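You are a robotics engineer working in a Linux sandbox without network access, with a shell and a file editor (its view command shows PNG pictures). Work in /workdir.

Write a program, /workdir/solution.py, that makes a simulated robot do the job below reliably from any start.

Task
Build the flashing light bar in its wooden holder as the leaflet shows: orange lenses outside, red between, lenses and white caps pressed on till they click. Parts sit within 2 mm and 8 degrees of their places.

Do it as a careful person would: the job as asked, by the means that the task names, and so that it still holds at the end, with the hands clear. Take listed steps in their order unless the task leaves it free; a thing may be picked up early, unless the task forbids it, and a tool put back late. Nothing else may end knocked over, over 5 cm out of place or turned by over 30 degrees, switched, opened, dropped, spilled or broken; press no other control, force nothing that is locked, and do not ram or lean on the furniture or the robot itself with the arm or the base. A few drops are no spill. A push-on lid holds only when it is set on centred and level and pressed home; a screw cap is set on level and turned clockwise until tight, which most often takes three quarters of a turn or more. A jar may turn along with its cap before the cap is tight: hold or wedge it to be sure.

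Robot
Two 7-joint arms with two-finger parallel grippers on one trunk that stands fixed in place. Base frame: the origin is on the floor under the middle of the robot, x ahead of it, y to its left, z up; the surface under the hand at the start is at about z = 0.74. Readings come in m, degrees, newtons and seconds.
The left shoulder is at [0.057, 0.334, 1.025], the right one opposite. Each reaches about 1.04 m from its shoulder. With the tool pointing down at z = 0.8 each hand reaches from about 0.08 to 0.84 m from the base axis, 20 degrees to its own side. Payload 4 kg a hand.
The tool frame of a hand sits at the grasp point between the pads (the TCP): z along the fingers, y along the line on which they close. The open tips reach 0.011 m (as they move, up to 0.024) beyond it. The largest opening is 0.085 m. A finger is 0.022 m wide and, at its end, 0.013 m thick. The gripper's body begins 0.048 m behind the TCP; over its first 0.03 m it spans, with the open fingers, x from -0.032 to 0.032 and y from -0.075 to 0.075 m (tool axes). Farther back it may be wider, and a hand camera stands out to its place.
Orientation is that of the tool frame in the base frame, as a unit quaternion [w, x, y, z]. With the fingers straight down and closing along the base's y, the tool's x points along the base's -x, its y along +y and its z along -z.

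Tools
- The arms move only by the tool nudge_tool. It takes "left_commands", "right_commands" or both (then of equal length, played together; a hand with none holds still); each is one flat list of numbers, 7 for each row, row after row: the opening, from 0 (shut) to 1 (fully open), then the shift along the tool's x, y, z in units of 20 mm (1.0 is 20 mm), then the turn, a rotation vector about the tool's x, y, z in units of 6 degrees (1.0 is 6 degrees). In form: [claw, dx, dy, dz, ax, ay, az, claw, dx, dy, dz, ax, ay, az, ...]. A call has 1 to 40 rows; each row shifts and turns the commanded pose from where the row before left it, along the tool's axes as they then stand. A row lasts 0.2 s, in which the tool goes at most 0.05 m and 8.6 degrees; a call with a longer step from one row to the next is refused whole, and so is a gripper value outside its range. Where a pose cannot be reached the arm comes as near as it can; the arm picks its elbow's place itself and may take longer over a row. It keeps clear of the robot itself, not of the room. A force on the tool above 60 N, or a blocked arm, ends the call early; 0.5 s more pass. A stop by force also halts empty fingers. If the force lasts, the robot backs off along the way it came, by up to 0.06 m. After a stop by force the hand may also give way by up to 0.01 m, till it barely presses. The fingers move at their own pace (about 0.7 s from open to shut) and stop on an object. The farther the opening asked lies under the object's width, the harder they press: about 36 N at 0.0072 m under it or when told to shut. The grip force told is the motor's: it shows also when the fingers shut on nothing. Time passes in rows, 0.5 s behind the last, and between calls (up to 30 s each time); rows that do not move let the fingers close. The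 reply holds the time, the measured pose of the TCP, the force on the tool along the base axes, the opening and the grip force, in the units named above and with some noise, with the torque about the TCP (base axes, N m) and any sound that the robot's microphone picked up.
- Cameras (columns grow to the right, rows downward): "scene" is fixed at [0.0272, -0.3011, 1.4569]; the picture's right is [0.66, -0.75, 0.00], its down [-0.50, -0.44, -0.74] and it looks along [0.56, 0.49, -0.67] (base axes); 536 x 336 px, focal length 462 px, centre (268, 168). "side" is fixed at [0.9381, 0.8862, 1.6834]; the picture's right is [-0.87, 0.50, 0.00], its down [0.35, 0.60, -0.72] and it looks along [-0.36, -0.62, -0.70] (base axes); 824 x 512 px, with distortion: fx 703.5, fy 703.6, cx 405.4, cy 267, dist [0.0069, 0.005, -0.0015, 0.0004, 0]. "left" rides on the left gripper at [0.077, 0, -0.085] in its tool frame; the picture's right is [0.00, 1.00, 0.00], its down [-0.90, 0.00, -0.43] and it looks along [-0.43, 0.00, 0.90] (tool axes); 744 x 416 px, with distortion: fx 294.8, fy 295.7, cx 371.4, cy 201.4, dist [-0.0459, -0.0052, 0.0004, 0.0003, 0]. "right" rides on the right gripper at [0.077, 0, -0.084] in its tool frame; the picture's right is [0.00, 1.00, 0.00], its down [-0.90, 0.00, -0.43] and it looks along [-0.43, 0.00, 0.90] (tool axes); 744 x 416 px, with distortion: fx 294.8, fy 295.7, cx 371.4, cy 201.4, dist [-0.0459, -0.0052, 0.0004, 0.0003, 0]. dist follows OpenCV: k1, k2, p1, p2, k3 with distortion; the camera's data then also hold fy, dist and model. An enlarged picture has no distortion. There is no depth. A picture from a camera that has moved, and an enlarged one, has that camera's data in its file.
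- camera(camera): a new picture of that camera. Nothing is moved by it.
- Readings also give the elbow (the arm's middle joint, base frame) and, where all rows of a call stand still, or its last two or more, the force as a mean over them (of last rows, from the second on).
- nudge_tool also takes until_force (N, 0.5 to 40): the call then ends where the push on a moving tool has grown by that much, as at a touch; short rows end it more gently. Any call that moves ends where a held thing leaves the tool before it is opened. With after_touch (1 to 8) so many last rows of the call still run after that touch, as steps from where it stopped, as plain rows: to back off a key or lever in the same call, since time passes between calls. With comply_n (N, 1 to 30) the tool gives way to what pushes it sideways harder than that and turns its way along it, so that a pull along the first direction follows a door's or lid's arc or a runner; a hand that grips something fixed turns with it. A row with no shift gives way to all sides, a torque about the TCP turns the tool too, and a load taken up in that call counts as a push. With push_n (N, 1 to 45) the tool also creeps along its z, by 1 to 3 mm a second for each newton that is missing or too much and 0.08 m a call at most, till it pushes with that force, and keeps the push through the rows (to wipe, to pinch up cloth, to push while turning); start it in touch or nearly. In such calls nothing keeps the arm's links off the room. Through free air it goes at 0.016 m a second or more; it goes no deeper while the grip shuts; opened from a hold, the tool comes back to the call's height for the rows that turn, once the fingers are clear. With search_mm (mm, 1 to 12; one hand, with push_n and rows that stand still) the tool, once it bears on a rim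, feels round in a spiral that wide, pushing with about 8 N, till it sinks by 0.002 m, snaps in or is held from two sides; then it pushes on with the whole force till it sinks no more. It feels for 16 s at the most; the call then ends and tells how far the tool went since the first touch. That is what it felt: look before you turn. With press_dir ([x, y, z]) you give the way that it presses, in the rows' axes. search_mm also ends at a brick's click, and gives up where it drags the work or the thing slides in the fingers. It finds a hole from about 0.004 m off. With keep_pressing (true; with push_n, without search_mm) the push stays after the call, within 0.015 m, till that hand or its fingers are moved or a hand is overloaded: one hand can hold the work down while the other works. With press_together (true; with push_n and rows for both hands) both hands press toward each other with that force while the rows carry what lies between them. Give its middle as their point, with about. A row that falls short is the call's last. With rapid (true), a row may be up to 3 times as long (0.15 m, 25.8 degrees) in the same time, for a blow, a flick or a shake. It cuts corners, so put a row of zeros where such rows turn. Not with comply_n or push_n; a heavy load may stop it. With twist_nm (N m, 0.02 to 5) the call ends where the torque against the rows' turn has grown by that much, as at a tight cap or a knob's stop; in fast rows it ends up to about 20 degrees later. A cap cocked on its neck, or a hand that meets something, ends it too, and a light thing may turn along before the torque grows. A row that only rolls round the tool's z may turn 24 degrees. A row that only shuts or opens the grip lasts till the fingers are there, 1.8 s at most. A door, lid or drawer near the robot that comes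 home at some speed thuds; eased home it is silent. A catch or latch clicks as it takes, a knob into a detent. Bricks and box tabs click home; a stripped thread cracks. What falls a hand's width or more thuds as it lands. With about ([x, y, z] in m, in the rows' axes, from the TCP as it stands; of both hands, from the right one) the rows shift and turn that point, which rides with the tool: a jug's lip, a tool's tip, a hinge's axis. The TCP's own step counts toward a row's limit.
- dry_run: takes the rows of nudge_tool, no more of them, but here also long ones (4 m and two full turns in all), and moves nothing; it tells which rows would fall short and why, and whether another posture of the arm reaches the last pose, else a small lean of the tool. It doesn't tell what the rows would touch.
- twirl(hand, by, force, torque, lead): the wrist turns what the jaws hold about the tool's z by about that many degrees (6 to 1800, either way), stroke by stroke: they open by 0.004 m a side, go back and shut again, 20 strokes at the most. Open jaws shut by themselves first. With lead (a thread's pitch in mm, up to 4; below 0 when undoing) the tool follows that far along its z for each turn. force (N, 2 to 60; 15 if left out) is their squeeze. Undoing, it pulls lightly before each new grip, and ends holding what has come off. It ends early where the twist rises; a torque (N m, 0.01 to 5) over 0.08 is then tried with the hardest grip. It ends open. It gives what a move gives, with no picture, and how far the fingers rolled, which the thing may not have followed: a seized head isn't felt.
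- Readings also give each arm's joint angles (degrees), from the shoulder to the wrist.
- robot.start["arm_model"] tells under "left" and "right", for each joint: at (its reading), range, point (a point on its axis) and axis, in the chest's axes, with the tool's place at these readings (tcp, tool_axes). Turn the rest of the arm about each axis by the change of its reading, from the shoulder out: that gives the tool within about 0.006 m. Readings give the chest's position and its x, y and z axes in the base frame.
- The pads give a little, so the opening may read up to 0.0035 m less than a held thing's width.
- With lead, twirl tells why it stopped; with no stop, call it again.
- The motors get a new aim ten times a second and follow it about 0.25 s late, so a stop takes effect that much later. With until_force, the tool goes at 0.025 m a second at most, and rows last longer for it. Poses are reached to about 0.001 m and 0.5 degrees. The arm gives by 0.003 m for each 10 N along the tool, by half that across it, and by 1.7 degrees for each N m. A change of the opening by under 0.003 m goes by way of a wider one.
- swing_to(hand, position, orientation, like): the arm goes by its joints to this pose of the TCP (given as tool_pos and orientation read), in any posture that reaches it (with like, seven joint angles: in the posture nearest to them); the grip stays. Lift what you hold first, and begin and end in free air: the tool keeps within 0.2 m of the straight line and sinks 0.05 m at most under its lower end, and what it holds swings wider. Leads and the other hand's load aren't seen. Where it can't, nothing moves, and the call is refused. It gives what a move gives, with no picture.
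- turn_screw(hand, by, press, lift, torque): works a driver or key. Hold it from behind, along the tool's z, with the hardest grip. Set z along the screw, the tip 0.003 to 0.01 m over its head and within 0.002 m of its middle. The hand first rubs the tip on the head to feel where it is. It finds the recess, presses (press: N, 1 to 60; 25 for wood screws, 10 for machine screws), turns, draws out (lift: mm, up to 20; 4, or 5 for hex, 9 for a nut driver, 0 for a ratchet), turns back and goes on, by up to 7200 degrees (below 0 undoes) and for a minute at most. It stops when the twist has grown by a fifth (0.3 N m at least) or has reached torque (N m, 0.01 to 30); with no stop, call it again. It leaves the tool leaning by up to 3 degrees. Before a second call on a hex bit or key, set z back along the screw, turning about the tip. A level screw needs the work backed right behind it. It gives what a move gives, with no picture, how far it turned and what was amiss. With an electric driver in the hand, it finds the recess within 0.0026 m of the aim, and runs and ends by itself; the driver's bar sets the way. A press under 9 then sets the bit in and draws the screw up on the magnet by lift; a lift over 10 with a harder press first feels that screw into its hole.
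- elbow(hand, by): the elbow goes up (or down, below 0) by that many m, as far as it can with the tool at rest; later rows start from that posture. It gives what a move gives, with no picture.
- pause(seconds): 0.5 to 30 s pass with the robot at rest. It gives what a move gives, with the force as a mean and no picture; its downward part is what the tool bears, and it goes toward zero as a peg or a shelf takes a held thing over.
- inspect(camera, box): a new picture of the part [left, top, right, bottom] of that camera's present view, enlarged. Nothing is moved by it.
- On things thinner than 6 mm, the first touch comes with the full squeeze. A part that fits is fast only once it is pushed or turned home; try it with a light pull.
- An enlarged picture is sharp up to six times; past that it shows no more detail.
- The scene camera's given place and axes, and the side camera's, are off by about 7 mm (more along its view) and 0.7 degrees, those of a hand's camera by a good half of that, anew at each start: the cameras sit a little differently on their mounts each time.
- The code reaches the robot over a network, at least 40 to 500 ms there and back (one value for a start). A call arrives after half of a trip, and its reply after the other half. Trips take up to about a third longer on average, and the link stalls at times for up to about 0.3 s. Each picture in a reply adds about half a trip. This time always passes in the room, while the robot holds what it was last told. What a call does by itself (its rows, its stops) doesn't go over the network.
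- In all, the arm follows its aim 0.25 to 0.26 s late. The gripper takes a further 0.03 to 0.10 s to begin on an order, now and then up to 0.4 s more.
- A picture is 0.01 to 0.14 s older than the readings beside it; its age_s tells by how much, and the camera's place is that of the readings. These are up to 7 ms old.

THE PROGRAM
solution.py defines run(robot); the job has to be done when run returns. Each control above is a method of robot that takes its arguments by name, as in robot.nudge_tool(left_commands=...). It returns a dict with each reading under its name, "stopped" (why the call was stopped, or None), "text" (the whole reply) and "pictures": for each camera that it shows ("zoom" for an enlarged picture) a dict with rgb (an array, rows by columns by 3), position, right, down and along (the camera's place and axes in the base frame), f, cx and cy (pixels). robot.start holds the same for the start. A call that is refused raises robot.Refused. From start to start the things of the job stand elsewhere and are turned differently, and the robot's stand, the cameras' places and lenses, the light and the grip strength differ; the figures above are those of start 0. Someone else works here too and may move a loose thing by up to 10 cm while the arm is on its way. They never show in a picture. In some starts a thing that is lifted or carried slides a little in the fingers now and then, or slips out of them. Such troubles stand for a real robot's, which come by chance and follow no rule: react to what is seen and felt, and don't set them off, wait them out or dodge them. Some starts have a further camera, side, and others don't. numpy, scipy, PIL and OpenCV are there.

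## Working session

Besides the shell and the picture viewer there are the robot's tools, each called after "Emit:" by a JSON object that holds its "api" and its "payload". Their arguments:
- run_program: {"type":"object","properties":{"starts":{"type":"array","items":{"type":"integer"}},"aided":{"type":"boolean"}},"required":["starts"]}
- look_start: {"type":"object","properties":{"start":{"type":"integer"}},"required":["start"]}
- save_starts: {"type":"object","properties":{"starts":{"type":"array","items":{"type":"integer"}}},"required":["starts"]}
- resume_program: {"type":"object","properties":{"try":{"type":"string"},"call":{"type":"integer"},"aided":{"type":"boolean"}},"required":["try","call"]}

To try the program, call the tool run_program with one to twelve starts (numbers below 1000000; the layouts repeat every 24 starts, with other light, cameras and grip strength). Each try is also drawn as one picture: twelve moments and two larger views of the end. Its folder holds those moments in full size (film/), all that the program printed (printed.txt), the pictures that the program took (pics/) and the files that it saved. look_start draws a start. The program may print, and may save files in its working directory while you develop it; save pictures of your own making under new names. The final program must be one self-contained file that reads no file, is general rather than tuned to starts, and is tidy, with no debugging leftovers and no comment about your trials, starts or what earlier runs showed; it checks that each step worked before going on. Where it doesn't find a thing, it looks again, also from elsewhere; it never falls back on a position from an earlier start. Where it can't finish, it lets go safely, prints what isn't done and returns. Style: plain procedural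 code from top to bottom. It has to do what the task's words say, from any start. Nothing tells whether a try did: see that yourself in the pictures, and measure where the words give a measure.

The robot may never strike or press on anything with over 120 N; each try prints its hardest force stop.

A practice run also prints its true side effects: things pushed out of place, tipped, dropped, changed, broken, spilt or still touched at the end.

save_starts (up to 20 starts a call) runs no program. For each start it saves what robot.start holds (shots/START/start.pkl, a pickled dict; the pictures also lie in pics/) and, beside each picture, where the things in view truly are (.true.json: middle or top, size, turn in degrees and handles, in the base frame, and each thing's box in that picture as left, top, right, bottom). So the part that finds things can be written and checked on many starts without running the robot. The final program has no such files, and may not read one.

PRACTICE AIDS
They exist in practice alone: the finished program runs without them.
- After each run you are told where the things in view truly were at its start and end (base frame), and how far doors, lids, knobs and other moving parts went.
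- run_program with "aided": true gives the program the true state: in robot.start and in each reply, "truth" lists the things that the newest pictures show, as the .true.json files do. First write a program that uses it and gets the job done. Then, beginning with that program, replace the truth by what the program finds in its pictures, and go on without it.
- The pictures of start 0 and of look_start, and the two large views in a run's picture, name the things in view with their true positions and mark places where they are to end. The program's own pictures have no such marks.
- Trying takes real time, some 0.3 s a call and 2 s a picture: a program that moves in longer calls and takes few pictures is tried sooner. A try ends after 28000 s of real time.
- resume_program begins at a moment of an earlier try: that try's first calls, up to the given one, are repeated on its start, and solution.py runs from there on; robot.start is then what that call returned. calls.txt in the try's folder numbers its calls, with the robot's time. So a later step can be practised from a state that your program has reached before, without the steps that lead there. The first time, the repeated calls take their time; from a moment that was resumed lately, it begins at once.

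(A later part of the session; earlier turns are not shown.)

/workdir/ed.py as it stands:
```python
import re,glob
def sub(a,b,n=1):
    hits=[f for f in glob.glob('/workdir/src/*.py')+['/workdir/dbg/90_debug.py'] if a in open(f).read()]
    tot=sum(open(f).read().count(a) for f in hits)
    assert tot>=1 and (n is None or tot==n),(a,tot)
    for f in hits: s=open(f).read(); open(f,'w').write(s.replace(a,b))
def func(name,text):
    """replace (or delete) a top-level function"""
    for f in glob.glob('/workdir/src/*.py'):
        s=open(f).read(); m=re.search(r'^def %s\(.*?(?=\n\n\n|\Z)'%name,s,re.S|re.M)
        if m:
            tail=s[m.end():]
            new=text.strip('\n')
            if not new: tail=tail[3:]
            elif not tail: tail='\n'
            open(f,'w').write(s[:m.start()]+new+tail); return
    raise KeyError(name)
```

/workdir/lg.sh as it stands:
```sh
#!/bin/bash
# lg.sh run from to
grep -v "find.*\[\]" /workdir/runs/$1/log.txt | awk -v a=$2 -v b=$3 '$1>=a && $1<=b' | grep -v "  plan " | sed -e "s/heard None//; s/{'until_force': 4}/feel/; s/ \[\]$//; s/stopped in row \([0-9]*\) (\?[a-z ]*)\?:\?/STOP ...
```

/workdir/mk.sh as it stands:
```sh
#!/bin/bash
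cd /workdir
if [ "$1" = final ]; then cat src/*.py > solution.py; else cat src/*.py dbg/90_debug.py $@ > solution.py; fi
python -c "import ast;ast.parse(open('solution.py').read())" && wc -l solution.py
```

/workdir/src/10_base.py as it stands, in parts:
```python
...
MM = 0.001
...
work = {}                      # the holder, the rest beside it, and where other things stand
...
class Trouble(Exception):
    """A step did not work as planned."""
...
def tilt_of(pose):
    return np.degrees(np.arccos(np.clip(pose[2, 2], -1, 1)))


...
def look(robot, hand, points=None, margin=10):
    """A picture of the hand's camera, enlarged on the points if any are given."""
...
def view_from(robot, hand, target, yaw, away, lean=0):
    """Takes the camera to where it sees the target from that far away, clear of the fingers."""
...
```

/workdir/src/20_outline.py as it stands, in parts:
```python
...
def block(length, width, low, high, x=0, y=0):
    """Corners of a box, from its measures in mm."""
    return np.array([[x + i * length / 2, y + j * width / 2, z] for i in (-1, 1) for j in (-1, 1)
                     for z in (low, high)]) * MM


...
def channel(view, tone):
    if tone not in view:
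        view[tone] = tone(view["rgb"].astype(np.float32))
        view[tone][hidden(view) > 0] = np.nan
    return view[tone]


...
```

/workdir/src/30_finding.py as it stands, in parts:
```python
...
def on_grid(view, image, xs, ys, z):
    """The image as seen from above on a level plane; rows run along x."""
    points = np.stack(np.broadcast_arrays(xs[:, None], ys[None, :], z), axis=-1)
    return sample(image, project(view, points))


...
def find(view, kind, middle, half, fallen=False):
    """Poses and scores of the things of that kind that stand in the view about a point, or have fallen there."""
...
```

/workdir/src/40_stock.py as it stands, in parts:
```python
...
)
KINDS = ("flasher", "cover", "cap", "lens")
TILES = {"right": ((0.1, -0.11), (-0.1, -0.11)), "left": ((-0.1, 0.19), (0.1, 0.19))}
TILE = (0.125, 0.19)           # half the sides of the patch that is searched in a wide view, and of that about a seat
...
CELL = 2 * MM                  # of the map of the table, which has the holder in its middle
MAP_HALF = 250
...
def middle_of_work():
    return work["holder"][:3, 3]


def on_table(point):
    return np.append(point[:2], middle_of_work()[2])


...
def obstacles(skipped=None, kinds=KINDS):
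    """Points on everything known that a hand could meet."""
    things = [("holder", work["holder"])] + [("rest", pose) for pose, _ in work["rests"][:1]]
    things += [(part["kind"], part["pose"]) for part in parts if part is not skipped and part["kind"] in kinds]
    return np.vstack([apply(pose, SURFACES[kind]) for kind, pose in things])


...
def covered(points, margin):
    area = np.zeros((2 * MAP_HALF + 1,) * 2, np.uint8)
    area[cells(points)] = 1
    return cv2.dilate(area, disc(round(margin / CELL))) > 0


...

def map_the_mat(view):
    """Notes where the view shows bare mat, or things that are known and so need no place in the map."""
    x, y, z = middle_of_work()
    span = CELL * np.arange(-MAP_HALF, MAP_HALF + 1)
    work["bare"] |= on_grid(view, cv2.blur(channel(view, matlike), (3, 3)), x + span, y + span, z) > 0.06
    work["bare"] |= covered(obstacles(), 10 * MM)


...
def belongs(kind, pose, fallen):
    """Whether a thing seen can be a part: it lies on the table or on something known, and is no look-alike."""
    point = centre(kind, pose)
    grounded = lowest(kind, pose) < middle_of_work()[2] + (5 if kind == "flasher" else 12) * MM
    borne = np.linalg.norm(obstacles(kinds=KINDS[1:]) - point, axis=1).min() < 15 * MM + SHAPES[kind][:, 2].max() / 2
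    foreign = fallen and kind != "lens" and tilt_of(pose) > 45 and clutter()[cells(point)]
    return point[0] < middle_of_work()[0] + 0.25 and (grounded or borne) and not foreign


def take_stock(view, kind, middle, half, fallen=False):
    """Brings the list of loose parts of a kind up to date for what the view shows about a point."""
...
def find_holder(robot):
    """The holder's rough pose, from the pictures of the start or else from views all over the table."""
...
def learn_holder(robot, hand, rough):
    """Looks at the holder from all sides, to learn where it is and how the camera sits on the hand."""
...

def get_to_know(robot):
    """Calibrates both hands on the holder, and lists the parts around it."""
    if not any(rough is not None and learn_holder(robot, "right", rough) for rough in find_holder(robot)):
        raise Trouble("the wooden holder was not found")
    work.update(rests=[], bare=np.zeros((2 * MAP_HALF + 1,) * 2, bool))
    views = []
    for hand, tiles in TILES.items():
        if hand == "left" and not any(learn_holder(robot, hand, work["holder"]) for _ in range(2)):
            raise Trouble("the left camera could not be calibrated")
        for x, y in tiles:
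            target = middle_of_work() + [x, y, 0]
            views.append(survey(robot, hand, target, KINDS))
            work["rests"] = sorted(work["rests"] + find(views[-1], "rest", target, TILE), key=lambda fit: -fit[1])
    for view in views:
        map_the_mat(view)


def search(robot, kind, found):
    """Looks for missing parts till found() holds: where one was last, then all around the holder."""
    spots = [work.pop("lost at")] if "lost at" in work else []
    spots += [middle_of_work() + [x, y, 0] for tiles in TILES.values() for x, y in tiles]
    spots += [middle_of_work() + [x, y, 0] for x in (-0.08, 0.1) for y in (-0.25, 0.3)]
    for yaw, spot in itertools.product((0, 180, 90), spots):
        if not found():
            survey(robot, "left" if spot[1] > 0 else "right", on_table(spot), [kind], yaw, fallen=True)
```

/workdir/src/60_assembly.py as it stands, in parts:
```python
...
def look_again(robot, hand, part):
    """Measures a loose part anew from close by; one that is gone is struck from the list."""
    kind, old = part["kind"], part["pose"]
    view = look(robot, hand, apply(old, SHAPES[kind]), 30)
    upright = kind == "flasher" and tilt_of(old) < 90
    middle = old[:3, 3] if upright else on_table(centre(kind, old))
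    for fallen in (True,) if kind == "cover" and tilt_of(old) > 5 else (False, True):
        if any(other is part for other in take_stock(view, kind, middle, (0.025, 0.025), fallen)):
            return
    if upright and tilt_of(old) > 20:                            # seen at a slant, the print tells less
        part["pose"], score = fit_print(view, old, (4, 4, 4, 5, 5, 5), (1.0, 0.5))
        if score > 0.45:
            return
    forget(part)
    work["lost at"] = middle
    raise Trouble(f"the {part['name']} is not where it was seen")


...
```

Emit:
{"api": "run_program", "payload": {"starts": [28,31,32,35,49,50], "aided": true}}

```text
start 28: the program ran to its end; ended at 376 s after 137 calls; force stops 0; side effects: none; picture: runs/025_start28/film.png
truly, at the start (base frame, m): flasher unit middle [0.74, 0.177, 0.743], turned 24.0 degrees; flasher unit middle [0.586, 0.251, 0.743], turned 156.0 degrees; flasher unit middle [0.539, 0.142, 0.746], turned 64.0 degrees; flasher unit middle [0.661, 0.269, 0.743], turned -129.0 degrees; black front cover middle [0.74, 0.023, 0.748], turned -85.0 degrees; white post cap middle [0.581, 0.301, 0.747], turned -81.0 degrees; white post cap middle [0.759, 0.315, 0.747], turned 55.0 degrees; orange lens middle [0.528, -0.032, 0.75], turned -114.0 degrees; red lens middle [0.529, 0.057, 0.75], turned -78.0 degrees; red lens middle [0.61, -0.097, 0.75], turned -91.0 degrees; orange lens middle [0.49, -0.11, 0.75], turned -95.0 degrees; yellow t-shirt middle [0.579, -0.325, 0.778]; red signal lamp middle [0.49, 0.46, 0.752], turned -89.0 degrees; teal round cell middle [0.551, 0.445, 0.751], turned -90.0 degrees; grey basket middle [0.67, -0.33, 0.77], turned -90.0 degrees; green signal lamp middle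 [0.49, 0.51, 0.752], turned -85.0 degrees
truly, at the end (base frame, m): flasher unit middle [0.625, 0.176, 0.757], turned -90.0 degrees; flasher unit middle [0.625, 0.129, 0.757], turned -90.0 degrees; flasher unit middle [0.625, 0.033, 0.757], turned -91.0 degrees; flasher unit middle [0.625, 0.081, 0.757], turned -90.0 degrees; black front cover middle [0.74, 0.023, 0.748], turned -85.0 degrees; white post cap middle [0.581, 0.301, 0.747], turned -81.0 degrees; white post cap middle [0.759, 0.315, 0.747], turned 55.0 degrees; orange lens middle [0.528, -0.032, 0.75], turned -114.0 degrees; red lens middle [0.529, 0.057, 0.75], turned -78.0 degrees; red lens middle [0.61, -0.097, 0.75], turned -91.0 degrees; orange lens middle [0.49, -0.11, 0.75], turned -95.0 degrees; grey back plate middle [0.625, 0.105, 0.763], turned -90.0 degrees; leaflet middle [0.901, 0.136, 0.873], turned -88.0 degrees; red signal lamp middle [0.49, 0.46, 0.752], turned -89.0 degrees; green signal lamp middle [0.49, 0.51, 0.752], turned -85.0 degrees; teal round cell middle [0.551, 0.445, 0.751], turned -90.0 degrees
279 Trouble: the fingers did not close on the flasher as they should
376 Traceback (most recent call last):
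  File "solution.py", line 1517, in run
    _run(robot)
    ~~~~^^^^^^^
  File "solution.py", line 1433, in run
    if not fill(robot, seats):
           ~~~~^^^^^^^^^^^^^^
  File "solution.py", line 1416, in fill
    if empty and tries_left > 2 and not advance(robot, empty):
                                        ~~~~~~~^^^^^^^^^^^^^^
  File "solution.py", line 1394, in advance
    plan = approach(robot, min(plans, key=lambda plan: plan["cost"]), seats)
  File "solution.py", line 1134, in approach
    look_again(robot, hand, part)
    ~~~~~~~~~~^^^^^^^^^^^^^^^^^^^
  File "solution.py", line 1112, in look_again
    for fallen in (False, True)[kind == "cover" and tilt_of(old) > 5:]:
                  ~~~~~~~~~~~~~^^^^^^^^^^^^^^^^^^^^^^^^^^^^^^^^^^^^^^^
TypeError: slice indices must be integers or None or have an __index__ method

start 31: the program ran to its end; ended at 267 s after 98 calls; force stops 0; side effects: none; picture: runs/025_start31/film.png
truly, at the start (base frame, m): flasher unit middle [0.606, 0.36, 0.743], turned -37.0 degrees; flasher unit middle [0.602, 0.013, 0.743], turned -69.0 degrees; flasher unit middle [0.506, 0.269, 0.743], turned 158.0 degrees; flasher unit middle [0.631, 0.311, 0.743], turned 14.0 degrees; black front cover middle [0.772, 0.075, 0.748], turned 81.0 degrees; white post cap middle [0.774, 0.292, 0.747], turned -67.0 degrees; white post cap middle [0.774, 0.223, 0.747], turned -105.0 degrees; orange lens middle [0.535, -0.024, 0.75], turned -89.0 degrees; red lens middle [0.553, 0.072, 0.75], turned -101.0 degrees; red lens middle [0.659, -0.111, 0.75], turned -115.0 degrees; orange lens middle [0.582, -0.088, 0.75], turned -114.0 degrees; red signal lamp middle [0.54, 0.46, 0.752], turned -89.0 degrees; teal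 round cell middle [0.601, 0.445, 0.751], turned -90.0 degrees; teal round cell middle [0.65, 0.445, 0.751], turned -90.0 degrees; green signal lamp middle [0.54, 0.51, 0.752], turned -85.0 degrees; spacer sleeve middle [0.73, 0.408, 0.756], turned -90.0 degrees
truly, at the end (base frame, m): flasher unit middle [0.674, 0.177, 0.757], turned -90.0 degrees; flasher unit middle [0.674, 0.129, 0.757], turned -90.0 degrees; flasher unit middle [0.674, 0.033, 0.757], turned -90.0 degrees; flasher unit middle [0.674, 0.082, 0.757], turned -90.0 degrees; black front cover middle [0.772, 0.075, 0.748], turned 81.0 degrees; white post cap middle [0.774, 0.292, 0.747], turned -67.0 degrees; white post cap middle [0.774, 0.223, 0.747], turned -105.0 degrees; orange lens middle [0.535, -0.024, 0.75], turned -89.0 degrees; red lens middle [0.553, 0.072, 0.75], turned -101.0 degrees; red lens middle [0.659, -0.111, 0.75], turned -115.0 degrees; orange lens middle [0.582, -0.088, 0.75], turned -114.0 degrees; grey back plate middle [0.674, 0.105, 0.763], turned -90.0 degrees; leaflet middle [0.98, 0.173, 0.873], turned -84.0 degrees; yellow t-shirt middle [0.629, -0.325, 0.778]; black thumb nut middle [0.805, 0.402, 0.747], turned -90.0 degrees; spacer sleeve middle [0.73, 0.408, 0.756], turned -90.0 degrees
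267 Traceback (most recent call last):
  File "solution.py", line 1517, in run
    _run(robot)
    ~~~~^^^^^^^
  File "solution.py", line 1433, in run
    if not fill(robot, seats):
           ~~~~^^^^^^^^^^^^^^
  File "solution.py", line 1416, in fill
    if empty and tries_left > 2 and not advance(robot, empty):
                                        ~~~~~~~^^^^^^^^^^^^^^
  File "solution.py", line 1394, in advance
    plan = approach(robot, min(plans, key=lambda plan: plan["cost"]), seats)
  File "solution.py", line 1134, in approach
    look_again(robot, hand, part)
    ~~~~~~~~~~^^^^^^^^^^^^^^^^^^^
  File "solution.py", line 1112, in look_again
    for fallen in (False, True)[kind == "cover" and tilt_of(old) > 5:]:
                  ~~~~~~~~~~~~~^^^^^^^^^^^^^^^^^^^^^^^^^^^^^^^^^^^^^^^
TypeError: slice indices must be integers or None or have an __index__ method

start 32: the program ran to its end; ended at 351 s after 127 calls; force stops 0; side effects: none; picture: runs/025_start32/film.png
truly, at the start (base frame, m): flasher unit middle [0.505, 0.128, 0.753], turned -8.0 degrees; flasher unit middle [0.651, 0.167, 0.743], turned 95.0 degrees; flasher unit middle [0.455, 0.025, 0.743], turned -19.0 degrees; flasher unit middle [0.73, 0.127, 0.743], turned -178.0 degrees; black front cover middle [0.75, -0.091, 0.748], turned -110.0 degrees; white post cap middle [0.75, 0.083, 0.747], turned -122.0 degrees; white post cap middle [0.587, 0.141, 0.747], turned -60.0 degrees; orange lens middle [0.483, -0.181, 0.75], turned -94.0 degrees; red lens middle [0.541, -0.097, 0.75], turned -30.0 degrees; red lens middle [0.628, -0.251, 0.75], turned 121.0 degrees; orange lens middle [0.512, -0.26, 0.75], turned -102.0 degrees; red signal lamp middle [0.49,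 0.31, 0.752], turned -89.0 degrees; teal round cell middle [0.55, 0.295, 0.751], turned -90.0 degrees; teal round cell middle [0.6, 0.295, 0.751], turned -90.0 degrees; green signal lamp middle [0.49, 0.36, 0.752], turned -85.0 degrees; grey back plate middle [0.625, -0.045, 0.763], turned -90.0 degrees
truly, at the end (base frame, m): flasher unit middle [0.626, -0.068, 0.757], turned -89.0 degrees; flasher unit middle [0.625, -0.116, 0.757], turned -90.0 degrees; flasher unit middle [0.626, -0.02, 0.757], turned -90.0 degrees; flasher unit middle [0.625, 0.027, 0.757], turned -89.0 degrees; black front cover middle [0.75, -0.091, 0.748], turned -110.0 degrees; white post cap middle [0.75, 0.083, 0.747], turned -122.0 degrees; white post cap middle [0.587, 0.141, 0.747], turned -60.0 degrees; orange lens middle [0.483, -0.181, 0.75], turned -94.0 degrees; red lens middle [0.541, -0.097, 0.75], turned -30.0 degrees; red lens middle [0.628, -0.251, 0.75], turned 121.0 degrees; orange lens middle [0.512, -0.26, 0.75], turned -102.0 degrees; grey back plate middle [0.625, -0.044, 0.763], turned -90.0 degrees; leaflet middle [0.945, -0.02, 0.873], turned -86.0 degrees; blue relay middle [0.497, 0.412, 0.758], turned -95.0 degrees; yellow fuse carrier middle [0.497, 0.46, 0.752], turned -86.0 degrees; green signal lamp middle [0.49, 0.36, 0.752], turned -85.0 degrees
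350 Traceback (most recent call last):
  File "solution.py", line 1517, in run
    _run(robot)
    ~~~~^^^^^^^
  File "solution.py", line 1433, in run
    if not fill(robot, seats):
           ~~~~^^^^^^^^^^^^^^
  File "solution.py", line 1416, in fill
    if empty and tries_left > 2 and not advance(robot, empty):
                                        ~~~~~~~^^^^^^^^^^^^^^
  File "solution.py", line 1394, in advance
    plan = approach(robot, min(plans, key=lambda plan: plan["cost"]), seats)
  File "solution.py", line 1134, in approach
    look_again(robot, hand, part)
    ~~~~~~~~~~^^^^^^^^^^^^^^^^^^^
  File "solution.py", line 1112, in look_again
    for fallen in (False, True)[kind == "cover" and tilt_of(old) > 5:]:
                  ~~~~~~~~~~~~~^^^^^^^^^^^^^^^^^^^^^^^^^^^^^^^^^^^^^^^
TypeError: slice indices must be integers or None or have an __index__ method

start 35: the program ran to its end; ended at 403 s after 141 calls; force stops 0; side effects: none; picture: runs/025_start35/film.png
truly, at the start (base frame, m): flasher unit middle [0.586, 0.259, 0.743], turned 164.0 degrees; flasher unit middle [0.505, 0.27, 0.743], turned 140.0 degrees; flasher unit middle [0.741, 0.072, 0.743], turned -167.0 degrees; flasher unit middle [0.581, 0.34, 0.743], turned 55.0 degrees; black front cover middle [0.669, 0.12, 0.748], turned -93.0 degrees; white post cap middle [0.565, 0.295, 0.747], turned -90.0 degrees; white post cap middle [0.727, 0.195, 0.747], turned -102.0 degrees; orange lens middle [0.446, -0.027, 0.75], turned -105.0 degrees; red lens middle [0.477, 0.057, 0.75], turned -70.0 degrees; red lens middle [0.619, -0.101, 0.75], turned -95.0 degrees; orange lens middle [0.549, -0.096, 0.75], turned -126.0 degrees; yellow t-shirt middle [0.529,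 -0.325, 0.778]; red signal lamp middle [0.44, 0.46, 0.752], turned -89.0 degrees; teal round cell middle [0.5, 0.445, 0.751], turned -90.0 degrees; teal round cell middle [0.55, 0.445, 0.751], turned -90.0 degrees; green signal lamp middle [0.44, 0.51, 0.752], turned -85.0 degrees
truly, at the end (base frame, m): flasher unit middle [0.575, 0.176, 0.757], turned -90.0 degrees; flasher unit middle [0.574, 0.081, 0.757], turned -90.0 degrees; flasher unit middle [0.575, 0.033, 0.757], turned -90.0 degrees; flasher unit middle [0.575, 0.129, 0.757], turned -90.0 degrees; black front cover middle [0.669, 0.12, 0.748], turned -93.0 degrees; white post cap middle [0.565, 0.295, 0.747], turned -90.0 degrees; white post cap middle [0.727, 0.195, 0.747], turned -102.0 degrees; orange lens middle [0.446, -0.027, 0.75], turned -105.0 degrees; red lens middle [0.477, 0.057, 0.75], turned -70.0 degrees; red lens middle [0.619, -0.101, 0.75], turned -95.0 degrees; orange lens middle [0.549, -0.096, 0.75], turned -126.0 degrees; grey back plate middle [0.575, 0.104, 0.763], turned -90.0 degrees; leaflet middle [0.925, 0.14, 0.873], turned -93.0 degrees; yellow t-shirt middle [0.529, -0.325, 0.778]; black thumb nut middle [0.705, 0.402, 0.747], turned -90.0 degrees; spacer sleeve middle [0.63, 0.408, 0.756], turned -90.0 degrees
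402 Traceback (most recent call last):
  File "solution.py", line 1517, in run
    _run(robot)
    ~~~~^^^^^^^
  File "solution.py", line 1433, in run
    if not fill(robot, seats):
           ~~~~^^^^^^^^^^^^^^
  File "solution.py", line 1416, in fill
    if empty and tries_left > 2 and not advance(robot, empty):
                                        ~~~~~~~^^^^^^^^^^^^^^
  File "solution.py", line 1394, in advance
    plan = approach(robot, min(plans, key=lambda plan: plan["cost"]), seats)
  File "solution.py", line 1134, in approach
    look_again(robot, hand, part)
    ~~~~~~~~~~^^^^^^^^^^^^^^^^^^^
  File "solution.py", line 1112, in look_again
    for fallen in (False, True)[kind == "cover" and tilt_of(old) > 5:]:
                  ~~~~~~~~~~~~~^^^^^^^^^^^^^^^^^^^^^^^^^^^^^^^^^^^^^^^
TypeError: slice indices must be integers or None or have an __index__ method

start 49: the program ran to its end; ended at 349 s after 139 calls; force stops 0; side effects: none; picture: runs/025_start49/film.png
truly, at the start (base frame, m): flasher unit middle [0.539, 0.255, 0.743], turned 26.0 degrees; flasher unit middle [0.851, 0.136, 0.743], turned -32.0 degrees; flasher unit middle [0.523, 0.209, 0.743], turned 5.0 degrees; flasher unit middle [0.52, -0.007, 0.743], turned 136.0 degrees; black front cover middle [0.826, -0.095, 0.748], turned -82.0 degrees; white post cap middle [0.738, 0.08, 0.747], turned -61.0 degrees; white post cap middle [0.757, 0.12, 0.747], turned -129.0 degrees; orange lens middle [0.558, -0.186, 0.75], turned -96.0 degrees; red lens middle [0.573, -0.122, 0.75], turned 62.0 degrees; red lens middle [0.705, -0.209, 0.75], turned -86.0 degrees; orange lens middle [0.551, -0.266, 0.75], turned -79.0 degrees; grey back plate middle [0.675, -0.045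, 0.763], turned -90.0 degrees; red signal lamp middle [0.54, 0.31, 0.752], turned -89.0 degrees; teal round cell middle [0.6, 0.295, 0.751], turned -90.0 degrees; yellow t-shirt middle [0.629, -0.475, 0.778]; green signal lamp middle [0.54, 0.36, 0.752], turned -85.0 degrees
truly, at the end (base frame, m): flasher unit middle [0.675, 0.026, 0.757], turned -90.0 degrees; flasher unit middle [0.676, -0.022, 0.757], turned -90.0 degrees; flasher unit middle [0.675, -0.118, 0.757], turned -90.0 degrees; flasher unit middle [0.675, -0.069, 0.757], turned -90.0 degrees; black front cover middle [0.826, -0.095, 0.748], turned -82.0 degrees; white post cap middle [0.738, 0.08, 0.747], turned -61.0 degrees; white post cap middle [0.757, 0.12, 0.747], turned -129.0 degrees; orange lens middle [0.558, -0.186, 0.75], turned -96.0 degrees; red lens middle [0.573, -0.122, 0.75], turned 62.0 degrees; red lens middle [0.705, -0.209, 0.75], turned -86.0 degrees; orange lens middle [0.551, -0.266, 0.75], turned -79.0 degrees; grey back plate middle [0.675, -0.045, 0.763], turned -90.0 degrees; leaflet middle [1.013, 0.054, 0.873], turned -87.0 degrees; blue relay middle [0.547, 0.412, 0.758], turned -95.0 degrees; yellow fuse carrier middle [0.547, 0.46, 0.752], turned -86.0 degrees; green signal lamp middle [0.54, 0.36, 0.752], turned -85.0 degrees
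349 Traceback (most recent call last):
  File "solution.py", line 1517, in run
    _run(robot)
    ~~~~^^^^^^^
  File "solution.py", line 1433, in run
    if not fill(robot, seats):
           ~~~~^^^^^^^^^^^^^^
  File "solution.py", line 1416, in fill
    if empty and tries_left > 2 and not advance(robot, empty):
                                        ~~~~~~~^^^^^^^^^^^^^^
  File "solution.py", line 1394, in advance
    plan = approach(robot, min(plans, key=lambda plan: plan["cost"]), seats)
  File "solution.py", line 1134, in approach
    look_again(robot, hand, part)
    ~~~~~~~~~~^^^^^^^^^^^^^^^^^^^
  File "solution.py", line 1112, in look_again
    for fallen in (False, True)[kind == "cover" and tilt_of(old) > 5:]:
                  ~~~~~~~~~~~~~^^^^^^^^^^^^^^^^^^^^^^^^^^^^^^^^^^^^^^^
TypeError: slice indices must be integers or None or have an __index__ method

start 50: the program ran to its end; ended at 422 s after 121 calls; force stops 0; side effects: none; picture: runs/025_start50/film.png
truly, at the start (base frame, m): flasher unit middle [0.518, 0.27, 0.755], turned 34.0 degrees; flasher unit middle [0.681, 0.263, 0.743], turned -14.0 degrees; flasher unit middle [0.765, 0.257, 0.743], turned 37.0 degrees; flasher unit middle [0.589, 0.365, 0.743], turned -176.0 degrees; black front cover middle [0.749, 0.082, 0.748], turned 82.0 degrees; white post cap middle [0.588, 0.325, 0.747], turned -56.0 degrees; white post cap middle [0.63, 0.268, 0.747], turned -79.0 degrees; orange lens middle [0.515, -0.041, 0.75], turned -75.0 degrees; red lens middle [0.505, 0.038, 0.75], turned 67.0 degrees; red lens middle [0.696, -0.079, 0.75], turned 133.0 degrees; orange lens middle [0.484, -0.111, 0.75], turned -64.0 degrees; red signal lamp middle [0.49, 0.46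, 0.752], turned -89.0 degrees; teal round cell middle [0.551, 0.445, 0.751], turned -90.0 degrees; green signal lamp middle [0.49, 0.51, 0.752], turned -85.0 degrees; teal round cell middle [0.6, 0.445, 0.751], turned -90.0 degrees; blue relay middle [0.497, 0.562, 0.758], turned -95.0 degrees
truly, at the end (base frame, m): flasher unit middle [0.624, 0.081, 0.757], turned -90.0 degrees; flasher unit middle [0.624, 0.177, 0.757], turned -90.0 degrees; flasher unit middle [0.624, 0.032, 0.757], turned -90.0 degrees; flasher unit middle [0.624, 0.129, 0.757], turned -90.0 degrees; black front cover middle [0.749, 0.082, 0.748], turned 82.0 degrees; white post cap middle [0.588, 0.325, 0.747], turned -56.0 degrees; white post cap middle [0.63, 0.268, 0.747], turned -79.0 degrees; orange lens middle [0.515, -0.041, 0.75], turned -75.0 degrees; red lens middle [0.505, 0.038, 0.75], turned 67.0 degrees; red lens middle [0.696, -0.079, 0.75], turned 133.0 degrees; orange lens middle [0.484, -0.111, 0.75], turned -64.0 degrees; grey back plate middle [0.624, 0.104, 0.763], turned -90.0 degrees; leaflet middle [0.914, 0.142, 0.873], turned -93.0 degrees; yellow t-shirt middle [0.579, -0.325, 0.778]; black thumb nut middle [0.755, 0.402, 0.747], turned -90.0 degrees; spacer sleeve middle [0.68, 0.408, 0.756], turned -90.0 degrees
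422 Traceback (most recent call last):
  File "solution.py", line 1517, in run
    _run(robot)
    ~~~~^^^^^^^
  File "solution.py", line 1433, in run
    if not fill(robot, seats):
           ~~~~^^^^^^^^^^^^^^
  File "solution.py", line 1416, in fill
    if empty and tries_left > 2 and not advance(robot, empty):
                                        ~~~~~~~^^^^^^^^^^^^^^
  File "solution.py", line 1394, in advance
    plan = approach(robot, min(plans, key=lambda plan: plan["cost"]), seats)
  File "solution.py", line 1134, in approach
    look_again(robot, hand, part)
    ~~~~~~~~~~^^^^^^^^^^^^^^^^^^^
  File "solution.py", line 1112, in look_again
    for fallen in (False, True)[kind == "cover" and tilt_of(old) > 5:]:
                  ~~~~~~~~~~~~~^^^^^^^^^^^^^^^^^^^^^^^^^^^^^^^^^^^^^^^
TypeError: slice indices must be integers or None or have an __index__ method
```

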